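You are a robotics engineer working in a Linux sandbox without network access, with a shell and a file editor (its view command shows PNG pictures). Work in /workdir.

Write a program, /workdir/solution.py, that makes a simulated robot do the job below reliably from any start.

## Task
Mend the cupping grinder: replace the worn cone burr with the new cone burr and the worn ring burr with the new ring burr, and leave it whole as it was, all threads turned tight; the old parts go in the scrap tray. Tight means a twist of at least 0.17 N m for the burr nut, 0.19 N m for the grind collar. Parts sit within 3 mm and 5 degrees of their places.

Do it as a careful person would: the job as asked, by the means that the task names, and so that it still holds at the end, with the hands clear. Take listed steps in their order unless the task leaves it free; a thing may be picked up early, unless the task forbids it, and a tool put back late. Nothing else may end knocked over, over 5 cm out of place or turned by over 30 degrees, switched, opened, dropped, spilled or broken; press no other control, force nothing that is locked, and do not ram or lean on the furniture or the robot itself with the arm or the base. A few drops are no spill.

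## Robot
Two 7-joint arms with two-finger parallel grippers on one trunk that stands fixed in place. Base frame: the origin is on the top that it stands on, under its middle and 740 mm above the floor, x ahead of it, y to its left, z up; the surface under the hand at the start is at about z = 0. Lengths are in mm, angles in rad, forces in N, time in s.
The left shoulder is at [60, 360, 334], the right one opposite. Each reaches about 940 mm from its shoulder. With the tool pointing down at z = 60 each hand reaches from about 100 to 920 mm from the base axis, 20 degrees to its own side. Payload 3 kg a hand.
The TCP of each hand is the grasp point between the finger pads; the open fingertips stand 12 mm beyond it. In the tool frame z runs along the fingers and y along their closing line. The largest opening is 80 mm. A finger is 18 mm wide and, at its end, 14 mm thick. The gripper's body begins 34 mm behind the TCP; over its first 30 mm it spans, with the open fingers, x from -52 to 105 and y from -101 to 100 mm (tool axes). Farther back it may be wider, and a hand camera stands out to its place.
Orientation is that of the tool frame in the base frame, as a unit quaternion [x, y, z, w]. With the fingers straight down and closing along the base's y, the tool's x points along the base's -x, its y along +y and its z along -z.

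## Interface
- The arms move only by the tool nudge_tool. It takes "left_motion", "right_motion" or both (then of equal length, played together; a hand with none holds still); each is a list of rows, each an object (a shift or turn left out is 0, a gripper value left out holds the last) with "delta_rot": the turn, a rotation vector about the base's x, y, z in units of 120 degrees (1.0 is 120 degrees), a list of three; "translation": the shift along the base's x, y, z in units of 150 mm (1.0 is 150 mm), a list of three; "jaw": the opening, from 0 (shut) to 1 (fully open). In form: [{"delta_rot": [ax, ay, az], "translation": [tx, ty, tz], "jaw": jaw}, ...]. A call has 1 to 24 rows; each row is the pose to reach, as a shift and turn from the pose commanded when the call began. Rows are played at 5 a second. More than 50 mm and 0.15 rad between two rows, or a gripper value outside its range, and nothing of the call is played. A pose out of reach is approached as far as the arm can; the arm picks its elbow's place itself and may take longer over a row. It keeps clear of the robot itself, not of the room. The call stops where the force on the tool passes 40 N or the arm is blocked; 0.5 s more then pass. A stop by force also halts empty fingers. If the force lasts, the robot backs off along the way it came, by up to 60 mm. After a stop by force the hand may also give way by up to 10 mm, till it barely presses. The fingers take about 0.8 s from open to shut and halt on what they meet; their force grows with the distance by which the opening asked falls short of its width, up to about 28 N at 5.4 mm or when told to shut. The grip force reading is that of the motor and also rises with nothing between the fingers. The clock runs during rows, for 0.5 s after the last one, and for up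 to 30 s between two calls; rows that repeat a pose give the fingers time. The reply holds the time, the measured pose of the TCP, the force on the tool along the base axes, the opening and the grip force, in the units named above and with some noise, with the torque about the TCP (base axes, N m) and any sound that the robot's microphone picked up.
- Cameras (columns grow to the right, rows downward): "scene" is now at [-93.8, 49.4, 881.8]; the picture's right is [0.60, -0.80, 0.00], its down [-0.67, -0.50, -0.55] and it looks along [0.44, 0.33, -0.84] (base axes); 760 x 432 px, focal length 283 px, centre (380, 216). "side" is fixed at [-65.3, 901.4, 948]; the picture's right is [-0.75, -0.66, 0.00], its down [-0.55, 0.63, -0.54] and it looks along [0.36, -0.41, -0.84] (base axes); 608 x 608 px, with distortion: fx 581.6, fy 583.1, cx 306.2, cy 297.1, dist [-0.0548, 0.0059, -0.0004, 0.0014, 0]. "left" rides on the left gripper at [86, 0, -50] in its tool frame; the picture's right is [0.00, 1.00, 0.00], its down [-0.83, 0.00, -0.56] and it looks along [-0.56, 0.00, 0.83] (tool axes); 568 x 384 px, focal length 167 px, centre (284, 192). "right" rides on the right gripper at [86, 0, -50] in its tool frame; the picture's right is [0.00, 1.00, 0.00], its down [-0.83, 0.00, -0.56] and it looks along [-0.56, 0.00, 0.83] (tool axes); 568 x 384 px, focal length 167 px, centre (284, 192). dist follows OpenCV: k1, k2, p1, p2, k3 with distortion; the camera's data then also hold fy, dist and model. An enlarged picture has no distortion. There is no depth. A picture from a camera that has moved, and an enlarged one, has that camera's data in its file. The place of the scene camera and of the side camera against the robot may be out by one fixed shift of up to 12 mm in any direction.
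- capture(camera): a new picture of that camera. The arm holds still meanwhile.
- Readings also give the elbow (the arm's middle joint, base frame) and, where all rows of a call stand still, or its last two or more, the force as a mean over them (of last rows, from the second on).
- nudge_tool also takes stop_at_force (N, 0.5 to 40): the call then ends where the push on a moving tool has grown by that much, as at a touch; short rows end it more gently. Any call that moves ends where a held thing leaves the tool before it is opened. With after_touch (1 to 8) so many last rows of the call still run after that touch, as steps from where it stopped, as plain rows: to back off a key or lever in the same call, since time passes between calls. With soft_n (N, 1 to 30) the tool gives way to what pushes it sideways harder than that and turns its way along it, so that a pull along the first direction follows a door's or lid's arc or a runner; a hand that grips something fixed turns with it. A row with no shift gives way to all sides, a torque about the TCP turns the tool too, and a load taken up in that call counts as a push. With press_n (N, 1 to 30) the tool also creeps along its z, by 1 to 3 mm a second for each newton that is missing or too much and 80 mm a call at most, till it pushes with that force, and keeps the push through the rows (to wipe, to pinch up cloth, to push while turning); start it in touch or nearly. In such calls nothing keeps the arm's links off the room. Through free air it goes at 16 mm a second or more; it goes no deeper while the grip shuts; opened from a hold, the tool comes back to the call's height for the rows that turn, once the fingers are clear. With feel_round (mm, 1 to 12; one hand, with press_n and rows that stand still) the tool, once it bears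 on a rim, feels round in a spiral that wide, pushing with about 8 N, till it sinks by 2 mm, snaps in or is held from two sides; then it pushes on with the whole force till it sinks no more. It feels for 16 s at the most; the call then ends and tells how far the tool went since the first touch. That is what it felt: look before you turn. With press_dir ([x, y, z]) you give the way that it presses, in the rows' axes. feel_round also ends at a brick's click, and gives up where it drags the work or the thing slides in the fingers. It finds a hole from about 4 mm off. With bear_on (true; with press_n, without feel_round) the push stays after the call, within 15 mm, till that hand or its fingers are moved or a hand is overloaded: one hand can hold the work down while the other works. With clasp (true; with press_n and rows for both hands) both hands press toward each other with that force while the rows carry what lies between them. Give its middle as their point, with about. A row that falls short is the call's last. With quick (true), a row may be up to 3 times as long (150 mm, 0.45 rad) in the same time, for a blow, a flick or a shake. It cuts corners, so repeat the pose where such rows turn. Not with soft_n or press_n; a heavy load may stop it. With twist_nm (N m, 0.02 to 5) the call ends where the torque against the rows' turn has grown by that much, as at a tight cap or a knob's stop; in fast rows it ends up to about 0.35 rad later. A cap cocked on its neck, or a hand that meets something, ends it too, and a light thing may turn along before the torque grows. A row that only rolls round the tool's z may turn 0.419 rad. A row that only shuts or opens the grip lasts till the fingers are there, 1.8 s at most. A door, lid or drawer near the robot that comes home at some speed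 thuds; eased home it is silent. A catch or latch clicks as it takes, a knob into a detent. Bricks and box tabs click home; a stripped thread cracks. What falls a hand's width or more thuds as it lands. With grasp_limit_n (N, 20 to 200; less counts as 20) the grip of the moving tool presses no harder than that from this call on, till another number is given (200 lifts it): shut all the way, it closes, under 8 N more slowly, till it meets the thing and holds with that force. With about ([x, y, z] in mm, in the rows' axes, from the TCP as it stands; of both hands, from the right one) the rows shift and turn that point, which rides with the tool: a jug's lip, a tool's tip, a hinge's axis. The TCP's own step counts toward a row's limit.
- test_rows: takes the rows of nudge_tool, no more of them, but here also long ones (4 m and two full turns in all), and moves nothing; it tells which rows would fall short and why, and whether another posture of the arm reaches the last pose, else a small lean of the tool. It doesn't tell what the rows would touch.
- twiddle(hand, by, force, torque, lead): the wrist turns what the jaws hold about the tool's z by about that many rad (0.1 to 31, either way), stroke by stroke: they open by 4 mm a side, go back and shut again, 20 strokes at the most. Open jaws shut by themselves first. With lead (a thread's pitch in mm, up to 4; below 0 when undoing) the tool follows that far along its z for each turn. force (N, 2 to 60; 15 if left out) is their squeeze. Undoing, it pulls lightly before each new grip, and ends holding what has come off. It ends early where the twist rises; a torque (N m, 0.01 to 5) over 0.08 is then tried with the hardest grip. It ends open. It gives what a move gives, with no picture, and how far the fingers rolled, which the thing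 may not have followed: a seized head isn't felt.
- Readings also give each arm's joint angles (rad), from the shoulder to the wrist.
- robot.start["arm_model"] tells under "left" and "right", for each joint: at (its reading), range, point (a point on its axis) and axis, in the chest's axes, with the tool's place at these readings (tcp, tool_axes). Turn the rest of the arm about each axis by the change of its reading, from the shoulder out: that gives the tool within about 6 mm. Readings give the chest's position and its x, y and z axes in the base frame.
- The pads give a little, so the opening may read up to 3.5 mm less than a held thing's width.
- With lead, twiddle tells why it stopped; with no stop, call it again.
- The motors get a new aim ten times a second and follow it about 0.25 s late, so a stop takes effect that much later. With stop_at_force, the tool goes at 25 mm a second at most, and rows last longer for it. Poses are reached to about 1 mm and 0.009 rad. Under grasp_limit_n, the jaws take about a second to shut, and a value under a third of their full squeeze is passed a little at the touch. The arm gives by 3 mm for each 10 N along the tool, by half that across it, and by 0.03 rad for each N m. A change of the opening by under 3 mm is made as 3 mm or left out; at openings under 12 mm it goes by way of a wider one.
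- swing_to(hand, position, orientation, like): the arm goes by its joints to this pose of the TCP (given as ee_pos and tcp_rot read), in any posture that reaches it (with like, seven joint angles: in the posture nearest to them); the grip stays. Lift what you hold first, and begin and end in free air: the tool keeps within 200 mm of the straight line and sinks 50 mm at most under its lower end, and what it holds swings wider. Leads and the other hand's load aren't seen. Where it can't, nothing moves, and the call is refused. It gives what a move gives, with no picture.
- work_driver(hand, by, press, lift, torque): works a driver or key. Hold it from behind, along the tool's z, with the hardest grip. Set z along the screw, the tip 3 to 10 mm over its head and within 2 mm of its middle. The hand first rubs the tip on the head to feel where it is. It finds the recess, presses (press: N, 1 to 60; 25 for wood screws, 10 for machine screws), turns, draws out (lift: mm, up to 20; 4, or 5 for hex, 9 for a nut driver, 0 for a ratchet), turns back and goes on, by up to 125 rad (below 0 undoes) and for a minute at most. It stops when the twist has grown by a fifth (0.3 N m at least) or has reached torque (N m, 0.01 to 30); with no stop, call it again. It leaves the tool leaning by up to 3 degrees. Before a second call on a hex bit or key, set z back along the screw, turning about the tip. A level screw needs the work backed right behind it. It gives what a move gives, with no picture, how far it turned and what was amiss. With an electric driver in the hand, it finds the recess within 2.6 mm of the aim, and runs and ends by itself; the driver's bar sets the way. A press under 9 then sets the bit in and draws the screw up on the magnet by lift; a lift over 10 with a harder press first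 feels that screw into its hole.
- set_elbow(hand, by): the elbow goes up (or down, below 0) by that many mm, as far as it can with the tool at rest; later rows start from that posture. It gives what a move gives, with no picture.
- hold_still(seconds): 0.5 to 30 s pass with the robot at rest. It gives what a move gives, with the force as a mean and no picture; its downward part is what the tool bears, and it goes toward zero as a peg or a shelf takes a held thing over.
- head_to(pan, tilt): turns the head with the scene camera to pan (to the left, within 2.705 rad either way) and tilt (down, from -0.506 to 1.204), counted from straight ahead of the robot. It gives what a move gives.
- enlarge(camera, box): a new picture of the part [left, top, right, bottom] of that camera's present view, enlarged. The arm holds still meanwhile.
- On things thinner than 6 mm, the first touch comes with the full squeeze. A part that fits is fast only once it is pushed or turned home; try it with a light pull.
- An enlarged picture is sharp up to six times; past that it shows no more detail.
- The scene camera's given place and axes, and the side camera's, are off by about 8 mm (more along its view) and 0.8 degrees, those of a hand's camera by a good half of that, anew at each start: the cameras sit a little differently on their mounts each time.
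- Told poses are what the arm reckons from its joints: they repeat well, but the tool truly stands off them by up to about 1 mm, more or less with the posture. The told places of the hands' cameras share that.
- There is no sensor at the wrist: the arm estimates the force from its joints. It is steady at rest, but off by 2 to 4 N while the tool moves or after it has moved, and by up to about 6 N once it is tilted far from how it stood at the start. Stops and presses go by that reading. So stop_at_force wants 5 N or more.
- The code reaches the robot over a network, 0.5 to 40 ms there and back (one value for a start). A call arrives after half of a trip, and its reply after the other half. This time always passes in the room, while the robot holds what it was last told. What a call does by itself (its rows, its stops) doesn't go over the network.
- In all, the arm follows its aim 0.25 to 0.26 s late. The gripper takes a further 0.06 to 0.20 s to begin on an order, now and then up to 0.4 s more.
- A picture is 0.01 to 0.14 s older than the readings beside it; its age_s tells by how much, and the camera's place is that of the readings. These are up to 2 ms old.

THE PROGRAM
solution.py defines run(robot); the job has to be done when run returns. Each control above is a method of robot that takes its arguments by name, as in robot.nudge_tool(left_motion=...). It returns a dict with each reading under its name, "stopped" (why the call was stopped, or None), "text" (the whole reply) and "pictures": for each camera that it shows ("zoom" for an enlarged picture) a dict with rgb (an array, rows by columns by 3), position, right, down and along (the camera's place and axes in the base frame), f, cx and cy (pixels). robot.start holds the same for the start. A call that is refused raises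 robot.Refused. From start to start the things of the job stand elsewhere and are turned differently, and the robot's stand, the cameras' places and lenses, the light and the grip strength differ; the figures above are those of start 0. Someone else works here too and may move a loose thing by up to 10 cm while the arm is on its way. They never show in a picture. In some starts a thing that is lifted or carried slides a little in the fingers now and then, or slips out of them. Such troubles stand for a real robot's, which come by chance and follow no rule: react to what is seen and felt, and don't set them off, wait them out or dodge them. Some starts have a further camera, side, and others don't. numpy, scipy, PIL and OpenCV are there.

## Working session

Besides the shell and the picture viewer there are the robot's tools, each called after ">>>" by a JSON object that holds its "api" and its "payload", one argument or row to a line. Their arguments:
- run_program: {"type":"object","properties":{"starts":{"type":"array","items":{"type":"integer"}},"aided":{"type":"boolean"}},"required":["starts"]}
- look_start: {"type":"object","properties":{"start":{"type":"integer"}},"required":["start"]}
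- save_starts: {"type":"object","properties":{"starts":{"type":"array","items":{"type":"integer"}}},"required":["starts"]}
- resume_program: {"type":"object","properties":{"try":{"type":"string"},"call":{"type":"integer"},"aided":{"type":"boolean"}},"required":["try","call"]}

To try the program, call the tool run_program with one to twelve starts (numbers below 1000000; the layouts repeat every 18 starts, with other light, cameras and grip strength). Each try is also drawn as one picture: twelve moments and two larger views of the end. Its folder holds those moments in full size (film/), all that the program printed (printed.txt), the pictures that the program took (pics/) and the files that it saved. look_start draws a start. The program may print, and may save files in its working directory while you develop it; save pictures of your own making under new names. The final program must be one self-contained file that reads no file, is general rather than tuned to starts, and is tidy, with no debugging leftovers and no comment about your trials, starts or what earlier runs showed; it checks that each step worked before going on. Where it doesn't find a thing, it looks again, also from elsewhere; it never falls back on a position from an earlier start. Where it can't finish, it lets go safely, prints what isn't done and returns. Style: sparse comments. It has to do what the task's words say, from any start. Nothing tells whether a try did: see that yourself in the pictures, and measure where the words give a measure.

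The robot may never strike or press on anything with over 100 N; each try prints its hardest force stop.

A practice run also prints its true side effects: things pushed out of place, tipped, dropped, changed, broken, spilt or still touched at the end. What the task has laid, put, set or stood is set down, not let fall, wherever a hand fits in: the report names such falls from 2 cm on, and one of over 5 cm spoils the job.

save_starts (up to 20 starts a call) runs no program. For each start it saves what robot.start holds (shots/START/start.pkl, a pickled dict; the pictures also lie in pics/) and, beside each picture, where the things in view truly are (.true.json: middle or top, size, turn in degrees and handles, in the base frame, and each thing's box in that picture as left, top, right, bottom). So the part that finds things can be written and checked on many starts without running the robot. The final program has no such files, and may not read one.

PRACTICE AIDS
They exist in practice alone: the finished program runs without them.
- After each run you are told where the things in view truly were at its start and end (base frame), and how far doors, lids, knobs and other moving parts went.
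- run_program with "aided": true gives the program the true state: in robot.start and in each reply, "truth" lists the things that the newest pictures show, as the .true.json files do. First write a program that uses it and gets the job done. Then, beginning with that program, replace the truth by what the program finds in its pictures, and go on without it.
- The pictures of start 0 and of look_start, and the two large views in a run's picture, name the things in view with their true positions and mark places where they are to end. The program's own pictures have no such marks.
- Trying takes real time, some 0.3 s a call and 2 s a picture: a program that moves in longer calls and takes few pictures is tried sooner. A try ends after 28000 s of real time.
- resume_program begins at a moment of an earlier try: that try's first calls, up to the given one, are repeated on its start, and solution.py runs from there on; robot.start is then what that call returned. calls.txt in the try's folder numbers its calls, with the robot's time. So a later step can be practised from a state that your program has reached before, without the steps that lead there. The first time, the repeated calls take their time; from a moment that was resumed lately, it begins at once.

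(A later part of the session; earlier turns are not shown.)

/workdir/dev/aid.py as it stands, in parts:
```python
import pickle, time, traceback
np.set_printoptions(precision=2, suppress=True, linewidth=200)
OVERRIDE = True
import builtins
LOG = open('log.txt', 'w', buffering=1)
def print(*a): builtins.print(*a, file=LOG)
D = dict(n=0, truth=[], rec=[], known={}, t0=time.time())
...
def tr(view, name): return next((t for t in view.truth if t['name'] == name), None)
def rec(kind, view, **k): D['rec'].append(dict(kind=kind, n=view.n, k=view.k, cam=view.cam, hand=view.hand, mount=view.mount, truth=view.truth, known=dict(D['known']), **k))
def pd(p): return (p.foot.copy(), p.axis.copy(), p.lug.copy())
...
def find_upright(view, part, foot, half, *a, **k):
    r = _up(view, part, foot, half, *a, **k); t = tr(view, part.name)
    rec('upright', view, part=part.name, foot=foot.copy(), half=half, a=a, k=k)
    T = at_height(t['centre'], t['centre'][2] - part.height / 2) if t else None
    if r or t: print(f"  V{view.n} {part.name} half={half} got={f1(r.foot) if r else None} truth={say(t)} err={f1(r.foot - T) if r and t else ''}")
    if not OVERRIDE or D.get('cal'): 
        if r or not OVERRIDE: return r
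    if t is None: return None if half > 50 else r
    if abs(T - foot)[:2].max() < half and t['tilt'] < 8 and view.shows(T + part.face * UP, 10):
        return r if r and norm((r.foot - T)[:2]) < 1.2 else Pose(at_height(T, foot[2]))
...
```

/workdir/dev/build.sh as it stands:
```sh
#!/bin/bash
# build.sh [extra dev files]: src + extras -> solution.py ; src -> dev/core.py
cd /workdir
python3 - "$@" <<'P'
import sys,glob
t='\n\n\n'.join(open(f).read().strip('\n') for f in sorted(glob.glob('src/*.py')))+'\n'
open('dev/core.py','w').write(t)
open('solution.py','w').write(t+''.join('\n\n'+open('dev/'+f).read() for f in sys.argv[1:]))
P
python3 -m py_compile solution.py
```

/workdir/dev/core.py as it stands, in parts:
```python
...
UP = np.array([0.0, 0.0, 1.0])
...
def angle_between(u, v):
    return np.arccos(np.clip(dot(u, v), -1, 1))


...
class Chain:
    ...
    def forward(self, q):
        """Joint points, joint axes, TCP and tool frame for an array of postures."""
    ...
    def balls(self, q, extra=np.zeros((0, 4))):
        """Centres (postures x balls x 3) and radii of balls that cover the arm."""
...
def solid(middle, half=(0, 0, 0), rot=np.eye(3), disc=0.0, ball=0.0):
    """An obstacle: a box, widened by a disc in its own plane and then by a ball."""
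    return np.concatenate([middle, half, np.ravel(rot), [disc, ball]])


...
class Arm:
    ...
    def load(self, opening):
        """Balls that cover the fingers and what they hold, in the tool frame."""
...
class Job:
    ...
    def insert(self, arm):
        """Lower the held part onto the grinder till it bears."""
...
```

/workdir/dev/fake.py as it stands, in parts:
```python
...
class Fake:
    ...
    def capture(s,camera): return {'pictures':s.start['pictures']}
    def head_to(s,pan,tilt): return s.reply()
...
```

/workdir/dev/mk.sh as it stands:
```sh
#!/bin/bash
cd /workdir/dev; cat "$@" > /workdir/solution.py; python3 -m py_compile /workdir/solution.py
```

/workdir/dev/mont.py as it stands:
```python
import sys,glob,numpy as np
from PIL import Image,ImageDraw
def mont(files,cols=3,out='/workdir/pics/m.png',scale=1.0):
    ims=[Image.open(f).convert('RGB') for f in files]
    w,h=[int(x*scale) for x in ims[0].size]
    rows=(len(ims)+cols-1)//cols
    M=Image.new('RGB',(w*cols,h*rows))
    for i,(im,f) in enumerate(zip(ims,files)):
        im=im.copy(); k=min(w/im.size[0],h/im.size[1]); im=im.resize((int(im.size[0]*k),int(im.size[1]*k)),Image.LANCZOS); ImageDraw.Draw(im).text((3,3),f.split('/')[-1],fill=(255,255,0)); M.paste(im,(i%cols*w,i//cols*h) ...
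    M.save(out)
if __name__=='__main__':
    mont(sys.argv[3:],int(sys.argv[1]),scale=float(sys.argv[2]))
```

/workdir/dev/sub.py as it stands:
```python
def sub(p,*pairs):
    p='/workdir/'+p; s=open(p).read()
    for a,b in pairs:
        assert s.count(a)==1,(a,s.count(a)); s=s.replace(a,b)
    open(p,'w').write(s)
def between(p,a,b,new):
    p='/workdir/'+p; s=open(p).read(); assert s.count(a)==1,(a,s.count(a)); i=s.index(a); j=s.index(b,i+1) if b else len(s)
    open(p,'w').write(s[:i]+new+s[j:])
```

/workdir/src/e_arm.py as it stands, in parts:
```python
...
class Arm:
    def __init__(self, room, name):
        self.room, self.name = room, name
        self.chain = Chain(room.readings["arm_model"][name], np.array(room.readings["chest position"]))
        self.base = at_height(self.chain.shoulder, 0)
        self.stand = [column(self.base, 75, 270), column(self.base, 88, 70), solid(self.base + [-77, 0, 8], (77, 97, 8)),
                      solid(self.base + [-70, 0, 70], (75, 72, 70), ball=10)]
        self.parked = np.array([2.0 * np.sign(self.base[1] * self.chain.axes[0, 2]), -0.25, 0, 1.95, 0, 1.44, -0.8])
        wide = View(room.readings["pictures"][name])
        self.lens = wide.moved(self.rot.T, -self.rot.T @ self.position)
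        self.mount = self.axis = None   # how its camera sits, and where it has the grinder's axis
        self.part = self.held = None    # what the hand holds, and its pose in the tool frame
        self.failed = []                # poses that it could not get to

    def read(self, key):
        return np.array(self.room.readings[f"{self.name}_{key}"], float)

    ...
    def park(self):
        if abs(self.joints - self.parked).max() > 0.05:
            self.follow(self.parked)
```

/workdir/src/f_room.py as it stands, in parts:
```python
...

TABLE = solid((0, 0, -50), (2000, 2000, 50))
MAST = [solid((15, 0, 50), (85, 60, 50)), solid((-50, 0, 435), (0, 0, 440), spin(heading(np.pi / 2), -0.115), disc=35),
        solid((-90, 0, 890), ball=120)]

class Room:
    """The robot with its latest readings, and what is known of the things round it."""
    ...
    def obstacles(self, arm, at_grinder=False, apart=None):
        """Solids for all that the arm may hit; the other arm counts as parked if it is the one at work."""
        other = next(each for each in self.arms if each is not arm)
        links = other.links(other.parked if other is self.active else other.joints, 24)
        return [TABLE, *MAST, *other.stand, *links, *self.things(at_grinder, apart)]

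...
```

>>> {"api": "run_program", "payload": {
  "starts": [36,38,40,41,42,44,47,49,50,51,52,53],
  "aided": true
}}

```text
start 36: the program ran to its end; ended at 9 s after 3 calls; force stops 1, the hardest at 40 N; side effects: none; picture: runs/018_start36/film.png
truly, at the start (base frame, mm): new cone burr middle [181.0, 697.0, 11.0], turned -49.0 degrees; new ring burr middle [368.0, 564.0, 11.0], turned 19.0 degrees; bean hopper middle [356.0, 400.0, 196.0], turned -90.0 degrees; hopper lid middle [356.0, 400.0, 245.0], turned -90.0 degrees; grind collar middle [356.0, 400.0, 144.0], turned -90.0 degrees; scrap tray top [320.0, 207.0, 4.0], turned -73.0 degrees
truly, at the end (base frame, mm): new cone burr middle [181.0, 697.0, 11.0], turned -49.0 degrees; new ring burr middle [368.0, 564.0, 11.0], turned 19.0 degrees; bean hopper middle [356.0, 400.0, 196.0], turned -90.0 degrees; hopper lid middle [356.0, 400.0, 245.0], turned -90.0 degrees; grind collar middle [356.0, 400.0, 144.0], turned -90.0 degrees; scrap tray top [320.0, 207.0, 4.0], turned -73.0 degrees
FAILED 3 Trouble('the right arm met something')

start 38: the program ran to its end; ended at 11 s after 7 calls; force stops 0; side effects: none; picture: runs/018_start38/film.png
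truly, at the start (base frame, mm): new cone burr middle [221.0, 166.0, 11.0], turned 61.0 degrees; new ring burr middle [195.0, 332.0, 11.0], turned 26.0 degrees; bean hopper middle [306.0, 50.0, 196.0], turned -90.0 degrees; hopper lid middle [306.0, 50.0, 245.0], turned -90.0 degrees; grind collar middle [306.0, 50.0, 144.0], turned -90.0 degrees; scrap tray top [295.0, -187.0, 4.0], turned -93.0 degrees; grinder leaflet middle [496.0, -48.0, 133.0], turned -94.0 degrees
truly, at the end (base frame, mm): new cone burr middle [221.0, 166.0, 11.0], turned 61.0 degrees; new ring burr middle [195.0, 332.0, 11.0], turned 26.0 degrees; bean hopper middle [306.0, 50.0, 196.0], turned -90.0 degrees; hopper lid middle [306.0, 50.0, 245.0], turned -90.0 degrees; grind collar middle [306.0, 50.0, 144.0], turned -90.0 degrees; scrap tray top [295.0, -187.0, 4.0], turned -93.0 degrees
FAILED 7 TypeError("dict() got multiple values for keyword argument 'k'")

start 40: the program ran to its end; ended at 13 s after 7 calls; force stops 0; side effects: none; picture: runs/018_start40/film.png
truly, at the start (base frame, mm): new cone burr middle [454.0, 126.0, 11.0], turned -130.0 degrees; new ring burr middle [311.0, 246.0, 11.0], turned 123.0 degrees; bean hopper middle [356.0, 100.0, 196.0], turned -90.0 degrees; hopper lid middle [356.0, 100.0, 245.0], turned -90.0 degrees; grind collar middle [356.0, 100.0, 144.0], turned -90.0 degrees; scrap tray top [342.0, -199.0, 4.0], turned -114.0 degrees; grinder leaflet middle [622.0, 138.0, 133.0], turned -97.0 degrees
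truly, at the end (base frame, mm): new cone burr middle [454.0, 126.0, 11.0], turned -130.0 degrees; new ring burr middle [311.0, 246.0, 11.0], turned 123.0 degrees; bean hopper middle [356.0, 100.0, 196.0], turned -90.0 degrees; hopper lid middle [356.0, 100.0, 245.0], turned -90.0 degrees; grind collar middle [356.0, 100.0, 144.0], turned -90.0 degrees; scrap tray top [342.0, -199.0, 4.0], turned -114.0 degrees
FAILED 7 TypeError("dict() got multiple values for keyword argument 'k'")

start 41: the program ran to its end; ended at 12 s after 7 calls; force stops 0; side effects: none; picture: runs/018_start41/film.png
truly, at the start (base frame, mm): new cone burr middle [280.0, 305.0, 11.0], turned -77.0 degrees; new ring burr middle [167.0, 455.0, 11.0], turned -27.0 degrees; bean hopper middle [356.0, 100.0, 196.0], turned -90.0 degrees; hopper lid middle [356.0, 100.0, 245.0], turned -90.0 degrees; grind collar middle [356.0, 100.0, 144.0], turned -90.0 degrees; scrap tray top [392.0, -239.0, 4.0], turned -64.0 degrees
truly, at the end (base frame, mm): new cone burr middle [280.0, 305.0, 11.0], turned -77.0 degrees; new ring burr middle [167.0, 455.0, 11.0], turned -27.0 degrees; bean hopper middle [356.0, 100.0, 196.0], turned -90.0 degrees; hopper lid middle [356.0, 100.0, 245.0], turned -90.0 degrees; grind collar middle [356.0, 100.0, 144.0], turned -90.0 degrees; scrap tray top [392.0, -239.0, 4.0], turned -64.0 degrees
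FAILED 7 TypeError("dict() got multiple values for keyword argument 'k'")

start 42: the program ran to its end; ended at 12 s after 7 calls; force stops 0; side effects: none; picture: runs/018_start42/film.png
truly, at the start (base frame, mm): new cone burr middle [250.0, 151.0, 11.0], turned -173.0 degrees; new ring burr middle [405.0, 106.0, 11.0], turned -103.0 degrees; bean hopper middle [356.0, 0.0, 196.0], turned -90.0 degrees; hopper lid middle [356.0, 0.0, 245.0], turned -90.0 degrees; grind collar middle [356.0, 0.0, 144.0], turned -90.0 degrees; scrap tray top [219.0, -202.0, 4.0], turned -69.0 degrees; grinder leaflet middle [586.0, 26.0, 133.0], turned -97.0 degrees
truly, at the end (base frame, mm): new cone burr middle [250.0, 151.0, 11.0], turned -173.0 degrees; new ring burr middle [405.0, 106.0, 11.0], turned -103.0 degrees; bean hopper middle [356.0, 0.0, 196.0], turned -90.0 degrees; hopper lid middle [356.0, 0.0, 245.0], turned -90.0 degrees; grind collar middle [356.0, 0.0, 144.0], turned -90.0 degrees; scrap tray top [219.0, -202.0, 4.0], turned -69.0 degrees
FAILED 7 TypeError("dict() got multiple values for keyword argument 'k'")

start 44: the program ran to its end; ended at 12 s after 7 calls; force stops 0; side effects: none; picture: runs/018_start44/film.png
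truly, at the start (base frame, mm): new cone burr middle [303.0, 245.0, 11.0], turned 163.0 degrees; new ring burr middle [204.0, 256.0, 11.0], turned 71.0 degrees; bean hopper middle [306.0, 50.0, 196.0], turned -90.0 degrees; hopper lid middle [306.0, 50.0, 245.0], turned -90.0 degrees; grind collar middle [306.0, 50.0, 144.0], turned -90.0 degrees; scrap tray top [191.0, -250.0, 4.0], turned -124.0 degrees; grinder leaflet middle [508.0, -74.0, 133.0], turned -81.0 degrees
truly, at the end (base frame, mm): new cone burr middle [303.0, 245.0, 11.0], turned 163.0 degrees; new ring burr middle [204.0, 256.0, 11.0], turned 71.0 degrees; bean hopper middle [306.0, 50.0, 196.0], turned -90.0 degrees; hopper lid middle [306.0, 50.0, 245.0], turned -90.0 degrees; grind collar middle [306.0, 50.0, 144.0], turned -90.0 degrees; scrap tray top [191.0, -250.0, 4.0], turned -124.0 degrees
FAILED 7 TypeError("dict() got multiple values for keyword argument 'k'")

start 47: the program ran to its end; ended at 12 s after 8 calls; force stops 0; side effects: none; picture: runs/018_start47/film.png
truly, at the start (base frame, mm): new cone burr middle [313.0, 520.0, 11.0], turned 172.0 degrees; new ring burr middle [97.0, 481.0, 11.0], turned -171.0 degrees; bean hopper middle [356.0, 200.0, 196.0], turned -90.0 degrees; hopper lid middle [356.0, 200.0, 245.0], turned -90.0 degrees; grind collar middle [356.0, 200.0, 144.0], turned -90.0 degrees; scrap tray top [414.0, -77.0, 4.0], turned -92.0 degrees
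truly, at the end (base frame, mm): new cone burr middle [313.0, 520.0, 11.0], turned 172.0 degrees; new ring burr middle [97.0, 481.0, 11.0], turned -171.0 degrees; bean hopper middle [356.0, 200.0, 196.0], turned -90.0 degrees; hopper lid middle [356.0, 200.0, 245.0], turned -90.0 degrees; grind collar middle [356.0, 200.0, 144.0], turned -90.0 degrees; scrap tray top [414.0, -77.0, 4.0], turned -92.0 degrees
FAILED 8 TypeError("dict() got multiple values for keyword argument 'k'")

start 49: the program ran to its end; ended at 12 s after 7 calls; force stops 0; side effects: none; picture: runs/018_start49/film.png
truly, at the start (base frame, mm): new cone burr middle [304.0, 398.0, 11.0], turned 86.0 degrees; new ring burr middle [72.0, 114.0, 11.0], turned -14.0 degrees; bean hopper middle [256.0, 50.0, 196.0], turned -90.0 degrees; hopper lid middle [256.0, 50.0, 245.0], turned -90.0 degrees; grind collar middle [256.0, 50.0, 144.0], turned -90.0 degrees; scrap tray top [136.0, -220.0, 4.0], turned -63.0 degrees; grinder leaflet middle [444.0, 40.0, 133.0], turned -87.0 degrees
truly, at the end (base frame, mm): new cone burr middle [304.0, 398.0, 11.0], turned 86.0 degrees; new ring burr middle [72.0, 114.0, 11.0], turned -14.0 degrees; bean hopper middle [256.0, 50.0, 196.0], turned -90.0 degrees; hopper lid middle [256.0, 50.0, 245.0], turned -90.0 degrees; grind collar middle [256.0, 50.0, 144.0], turned -90.0 degrees; scrap tray top [136.0, -220.0, 4.0], turned -63.0 degrees
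FAILED 7 TypeError("dict() got multiple values for keyword argument 'k'")

start 50: the program ran to its end; ended at 12 s after 7 calls; force stops 0; side effects: none; picture: runs/018_start50/film.png
truly, at the start (base frame, mm): new cone burr middle [319.0, 269.0, 11.0], turned -146.0 degrees; new ring burr middle [256.0, 200.0, 11.0], turned 100.0 degrees; bean hopper middle [356.0, 50.0, 196.0], turned -90.0 degrees; hopper lid middle [356.0, 50.0, 245.0], turned -90.0 degrees; grind collar middle [356.0, 50.0, 144.0], turned -90.0 degrees; scrap tray top [356.0, -227.0, 4.0], turned -53.0 degrees
truly, at the end (base frame, mm): new cone burr middle [319.0, 269.0, 11.0], turned -146.0 degrees; new ring burr middle [256.0, 200.0, 11.0], turned 100.0 degrees; bean hopper middle [356.0, 50.0, 196.0], turned -90.0 degrees; hopper lid middle [356.0, 50.0, 245.0], turned -90.0 degrees; grind collar middle [356.0, 50.0, 144.0], turned -90.0 degrees; scrap tray top [356.0, -227.0, 4.0], turned -53.0 degrees
FAILED 7 TypeError("dict() got multiple values for keyword argument 'k'")

start 51: the program ran to its end; ended at 12 s after 7 calls; force stops 0; side effects: none; picture: runs/018_start51/film.png
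truly, at the start (base frame, mm): new cone burr middle [238.0, 259.0, 11.0], turned 115.0 degrees; new ring burr middle [215.0, 436.0, 11.0], turned 36.0 degrees; bean hopper middle [356.0, 100.0, 196.0], turned -90.0 degrees; hopper lid middle [356.0, 100.0, 245.0], turned -90.0 degrees; grind collar middle [356.0, 100.0, 144.0], turned -90.0 degrees; scrap tray top [288.0, -199.0, 4.0], turned -98.0 degrees
truly, at the end (base frame, mm): new cone burr middle [238.0, 259.0, 11.0], turned 115.0 degrees; new ring burr middle [215.0, 436.0, 11.0], turned 36.0 degrees; bean hopper middle [356.0, 100.0, 196.0], turned -90.0 degrees; hopper lid middle [356.0, 100.0, 245.0], turned -90.0 degrees; grind collar middle [356.0, 100.0, 144.0], turned -90.0 degrees; scrap tray top [288.0, -199.0, 4.0], turned -98.0 degrees
FAILED 7 TypeError("dict() got multiple values for keyword argument 'k'")

start 52: the program ran to its end; ended at 11 s after 7 calls; force stops 0; side effects: none; picture: runs/018_start52/film.png
truly, at the start (base frame, mm): new cone burr middle [50.0, 661.0, 11.0], turned -1.0 degrees; new ring burr middle [374.0, 550.0, 11.0], turned -20.0 degrees; bean hopper middle [306.0, 350.0, 196.0], turned -90.0 degrees; hopper lid middle [306.0, 350.0, 245.0], turned -90.0 degrees; grind collar middle [306.0, 350.0, 144.0], turned -90.0 degrees; scrap tray top [249.0, 144.0, 4.0], turned -101.0 degrees
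truly, at the end (base frame, mm): new cone burr middle [50.0, 661.0, 11.0], turned -1.0 degrees; new ring burr middle [374.0, 550.0, 11.0], turned -20.0 degrees; bean hopper middle [306.0, 350.0, 196.0], turned -90.0 degrees; hopper lid middle [306.0, 350.0, 245.0], turned -90.0 degrees; grind collar middle [306.0, 350.0, 144.0], turned -90.0 degrees; scrap tray top [249.0, 144.0, 4.0], turned -101.0 degrees
FAILED 7 TypeError("dict() got multiple values for keyword argument 'k'")

start 53: the program ran to its end; ended at 13 s after 7 calls; force stops 0; side effects: none; picture: runs/018_start53/film.png
truly, at the start (base frame, mm): new cone burr middle [96.0, 157.0, 11.0], turned 14.0 degrees; new ring burr middle [251.0, 315.0, 11.0], turned -56.0 degrees; bean hopper middle [306.0, 150.0, 196.0], turned -90.0 degrees; hopper lid middle [306.0, 150.0, 245.0], turned -90.0 degrees; grind collar middle [306.0, 150.0, 144.0], turned -90.0 degrees; scrap tray top [247.0, -153.0, 4.0], turned -111.0 degrees; grinder leaflet middle [534.0, 79.0, 133.0], turned -106.0 degrees
truly, at the end (base frame, mm): new cone burr middle [96.0, 157.0, 11.0], turned 14.0 degrees; new ring burr middle [251.0, 315.0, 11.0], turned -56.0 degrees; bean hopper middle [306.0, 150.0, 196.0], turned -90.0 degrees; hopper lid middle [306.0, 150.0, 245.0], turned -90.0 degrees; grind collar middle [306.0, 150.0, 144.0], turned -90.0 degrees; scrap tray top [247.0, -153.0, 4.0], turned -111.0 degrees
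FAILED 7 TypeError("dict() got multiple values for keyword argument 'k'")
```

```bash
cd /workdir && cat runs/018_start36/log.txt | cut -c1-330; python3 dev/mont.py 2 0.9 runs/018_start36/pics/000_scene.png runs/018_start36/pics/000_right.png runs/018_start36/film/11*.png runs/018_start36/film/08*.png; ls runs/018_start36/pics
```

```text
  #1 t=3 l swing e=[-0.8 -0.1 -0.1] dq=0.09 p=[-141.2 797.8 486.1] yaw=1.20 tilt=0.002 F=[0.8 2.4 -0.5] Tz=0.05 o=79.9 m=0.95  
  #2 t=7 r swing e=[1.1 0.3 0.4] dq=0.12 p=[492.1 -687.1 475.2] yaw=-0.59 tilt=0.004 F=[2.1 -0.3 -1.0] Tz=-0.16 o=79.9 m=1.26  
  #3 t=9 r swing e=[438.6 -23.7 -5.2] dq=0.92 p=[298.3 -821.5 481.0] yaw=-0.80 tilt=0.002 F=[1.2 -1.4 -0.4] Tz=-0.03 o=79.9 m=1.20 STOP stopped (right hand): the force on the tool passed its limit at 40 N (the readings are fro stopped (right hand): the force on the tool passed its limit at 40 N (the readings are from after the s
TRACE run:1481 > run:1352 > work:1343 > survey:1030 > find_grinder:970 > park:804 > follow:788 > swing:770 > swing:766
000_left.json
000_left.png
000_right.json
000_right.png
000_scene.json
000_scene.png
000_side.json
000_side.png
```

View /workdir/pics/m.png

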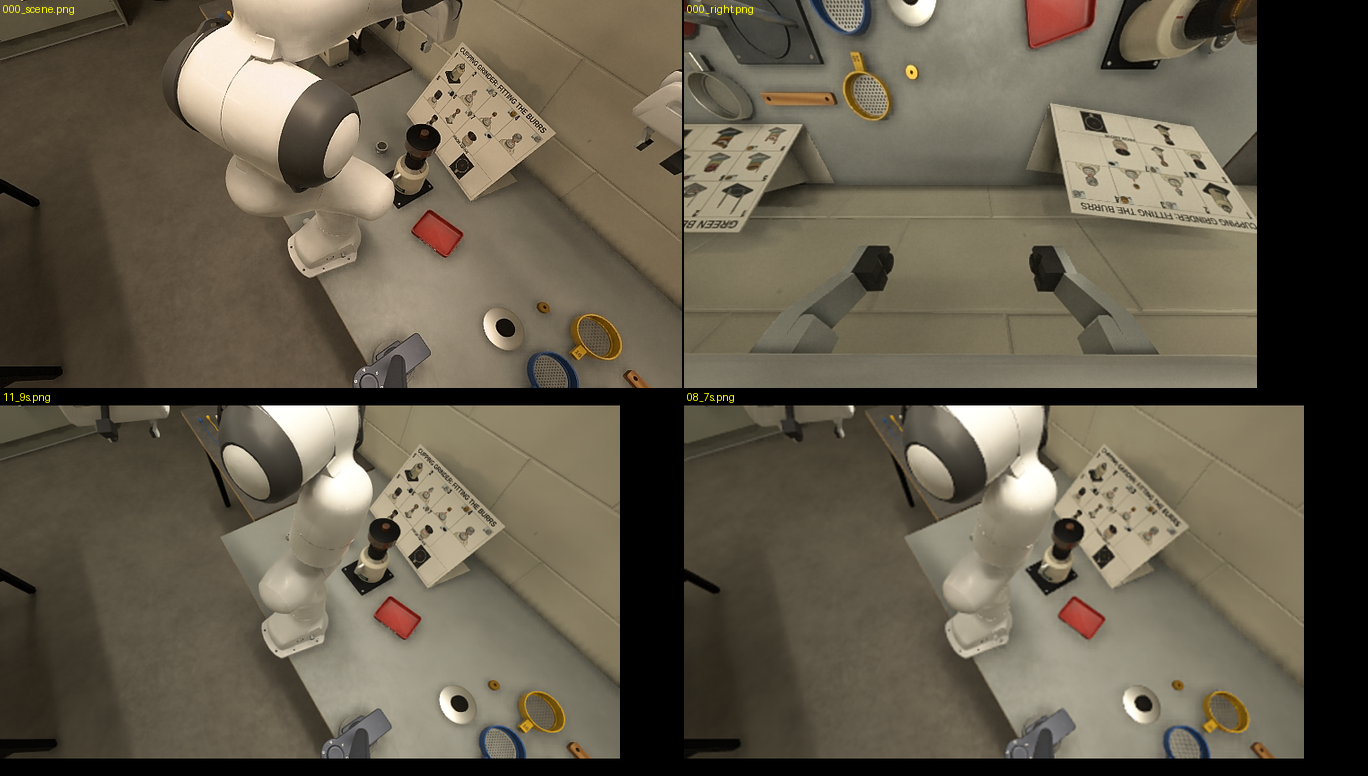

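```bash
cd /workdir && sed -i "s/n=view.n, k=view.k,/n=view.n, pic=view.k,/" dev/aid.py && cat > solution.py <<'E'
def run(robot):
    for pan,tilt in ((-0.9,0.5),(-1.6,0.4),(-2.6,0.4),(1.3,0.4),(2.6,0.4),(0,0.1)):
        robot.head_to(pan=pan,tilt=tilt); robot.capture(camera='scene')
E
```

```text
(no output)
```

>>> {"api": "resume_program", "payload": {
  "try": "018_start36",
  "call": 3,
  "aided": true
}}

```text
start 36: the program ran to its end; ended at 23 s after 12 calls; force stops 1, the hardest at 40 N; side effects: none; picture: runs/019_start36/film.png
truly, at the start (base frame, mm): new cone burr middle [181.0, 697.0, 11.0], turned -49.0 degrees; new ring burr middle [368.0, 564.0, 11.0], turned 19.0 degrees; bean hopper middle [356.0, 400.0, 196.0], turned -90.0 degrees; hopper lid middle [356.0, 400.0, 245.0], turned -90.0 degrees; grind collar middle [356.0, 400.0, 144.0], turned -90.0 degrees; scrap tray top [320.0, 207.0, 4.0], turned -73.0 degrees
truly, at the end (base frame, mm): new cone burr middle [181.0, 697.0, 11.0], turned -49.0 degrees; new ring burr middle [368.0, 564.0, 11.0], turned 19.0 degrees; bean hopper middle [356.0, 400.0, 196.0], turned -90.0 degrees; hopper lid middle [356.0, 400.0, 245.0], turned -90.0 degrees; grind collar middle [356.0, 400.0, 144.0], turned -90.0 degrees; scrap tray top [320.0, 207.0, 4.0], turned -73.0 degrees
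```

```bash
cd /workdir && python3 dev/mont.py 2 0.85 $(ls runs/019_start36/pics/*scene.png | grep -v 000_ | tail -n 6)
```

```text
(no output)
```

View /workdir/pics/m.png

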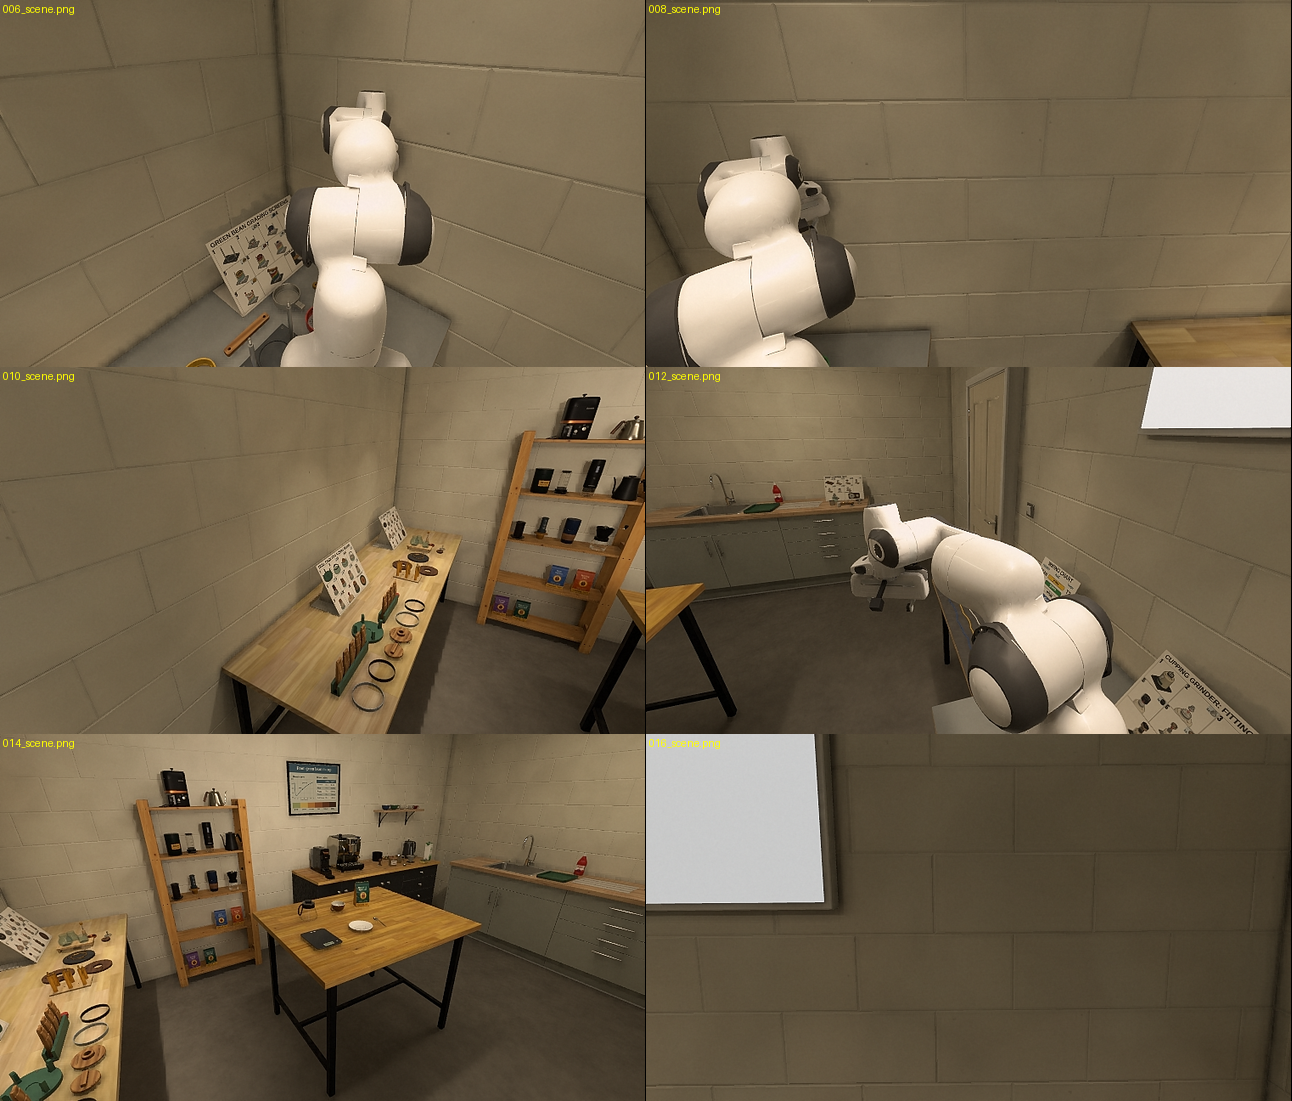

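```bash
cd /workdir/dev && python3 - <<'E'
from core import *
import pickle
np.set_printoptions(precision=0,suppress=True)
s=pickle.load(open('../shots/0/start.pkl','rb')); c=Chain(s['arm_model']['right'],np.array(s['chest position']))
print(c.low.round(2).tolist(),c.high.round(2).tolist())
for q2,q4 in ((-.25,1.95),(-.25,2.3),(-.35,2.25),(-.45,2.25),(-.45,2.1),(-.35,2.4),(-.5,2.35)):
    q=np.array([-2,q2,0,q4,0,1.44+(1.95-q4)-(q2+.25),-.8]); p,a,t,R=c.forward(q); ce,r=c.balls(np.linspace(q*[0,1,1,1,1,1,1],q,20))
    print(q2,q4,round(q[5],2),'tcp',t[0],'tilt %.2f'%angle_between(R[0][:,2],-UP),'elbow',p[3,0],'ymin',(ce[...,1]-r).min().round(),(ce[-1,:,1]-r).min().round())
E
```

```text
[-2.86, -1.73, -2.86, 0.1, -2.86, -0.58, -3.65] [2.86, 1.73, 2.86, 3.04, 2.86, 3.12, 2.08]
-0.25 1.95 1.44 tcp [-140. -798.  486.] tilt 0.00 elbow [  59. -362.  661.] ymin -926.0 -851.0
-0.25 2.3 1.09 tcp [-135. -786.  350.] tilt 0.00 elbow [  59. -362.  661.] ymin -913.0 -839.0
-0.35 2.25 1.24 tcp [-126. -767.  406.] tilt 0.00 elbow [  73. -332.  659.] ymin -892.0 -820.0
-0.45 2.25 1.34 tcp [-114. -740.  441.] tilt 0.00 elbow [  86. -303.  654.] ymin -862.0 -793.0
-0.45 2.1 1.49 tcp [-112. -737.  499.] tilt 0.00 elbow [  86. -303.  654.] ymin -859.0 -790.0
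-0.35 2.4 1.09 tcp [-122. -757.  348.] tilt 0.00 elbow [  73. -332.  659.] ymin -881.0 -810.0
-0.5 2.35 1.29 tcp [-107. -725.  417.] tilt 0.00 elbow [  93. -288.  651.] ymin -846.0 -778.0
```

```bash
cd /workdir && python3 - <<'E'
import sys; sys.path.insert(0,'dev')
from sub import *
sub('src/e_arm.py',('''        self.parked = np.array([2.0 * np.sign(self.base[1] * self.chain.axes[0, 2]), -0.25, 0, 1.95, 0, 1.44, -0.8])
''','''        fold = 0.3 if name == "right" else 0.0
        self.parked = np.array([2.0 * np.sign(self.base[1] * self.chain.axes[0, 2]), -0.25 - fold, 0, 1.95 + fold, 0, 1.44, -0.8])
'''))
sub('src/f_room.py',('TABLE = solid((0, 0, -50), (2000, 2000, 50))\n','TABLE = solid((0, 0, -50), (2000, 2000, 50))\nSIDE_WALL = solid((0, -1060, 1000), (2000, 200, 1000))\n'),
 ('return [TABLE, *MAST,','return [TABLE, SIDE_WALL, *MAST,'))
E
dev/build.sh aid.py
cat > dev/smoke.py <<'E'
"""Runs solution.py (with its aid) for a few calls on the fake robot, to catch slips of the pen."""
import sys,os,runpy; sys.path.insert(0,'/workdir/dev'); import fake; from fake import *
os.makedirs('/tmp/smoke',exist_ok=True); os.chdir('/tmp/smoke')
n=int(sys.argv[1]); F=Fake(n); r0=F.reply
def truth(): return [dict(name=p.name,centre=(P.foot+P.axis*p.height/2).round().tolist(),yaw=float(np.degrees(np.arctan2(P.lug[1],P.lug[0])).round()),tilt=0) for p,P in F.P.items()]+[dict(name='scrap tray',top=(F.tray[0]+4*UP).tolist(),centre=F.tray[0].tolist(),tilt=0,yaw=float(np.degrees(np.arctan2(F.tray[1][1],F.tray[1][0]))))]
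def reply(stopped=None): return {**r0(stopped),'text':'','time':F.t}
F.reply=reply; e0=F.enlarge; c0=F.capture
F.enlarge=lambda camera,box:{**e0(camera,box),'truth':truth()}; F.capture=lambda camera:{**c0(camera),'truth':truth()}
src=open('/workdir/solution.py').read().replace('import pickle, time, traceback','import pickle, time, traceback\nsolve_mount=lambda v,p,q:(np.zeros(6),q,0)\nis_rough=lambda v,c:c[:,1]<-400\nJob.slips=Job.resists=staticmethod(lambda a:True)').replace("if not OVERRIDE or D.get('cal'):","if not OVERRIDE:")
G={}; import types; m=types.ModuleType('sol'); sys.modules['sol']=m; exec(compile(src,'solution.py','exec'),m.__dict__)
i0=m.Room.__init__
def init(s,r): i0(s,r); F.room=s
m.Room.__init__=init; m.run(F); print(open('log.txt').read()[-300:])
E
python3 dev/smoke.py 0; cd dev; python3 - <<'E'
from fake import *
for n in range(18):
    F=Fake(n); R=Room(F); a=R.arms[1]; lo=[]; s0=F.swing_to
    def sw(hand,position,orientation,like):
        ce,r=a.chain.balls(np.linspace(F.q[hand],like,15)); lo.append(int((ce[...,1]-r).min())); return s0(hand,position,orientation,like)
    F.swing_to=sw; a.park(); print(lo,end=' ')
E
```

```text
FINISHED 402 real 25
h=[356.0, 400.0, 245.0] yaw=75.0 tilt=0 err=
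  #401 t=623 l swing e=[0.0 0.0 0.0] dq=0.00 p=[250.0 703.4 407.7] yaw=1.25 tilt=0.002 F=[0.0 0.0 0.0] Tz=0.00 o=30.0 m=0.64  
  #402 t=625 l swing e=[0.0 0.0 0.0] dq=0.00 p=[-140.3 797.8 486.2] yaw=1.20 tilt=0.002 F=[0.0 0.0 0.0] Tz=0.00 o=30.0 m=0.86  

[-547, -795, -821] [-654, -815, -825] [-819, -826] [-661, -815, -825] [-736, -835] [-736, -836] [-749, -819] [-701, -827] [-684, -817, -825] [-754, -819] [-751, -830] [-494, -784, -820] [-825, -828] [-585, -801, -822] [-634, -811, -824] [-752, -838] [-522, -789, -821] [-599, -803, -823] 
```

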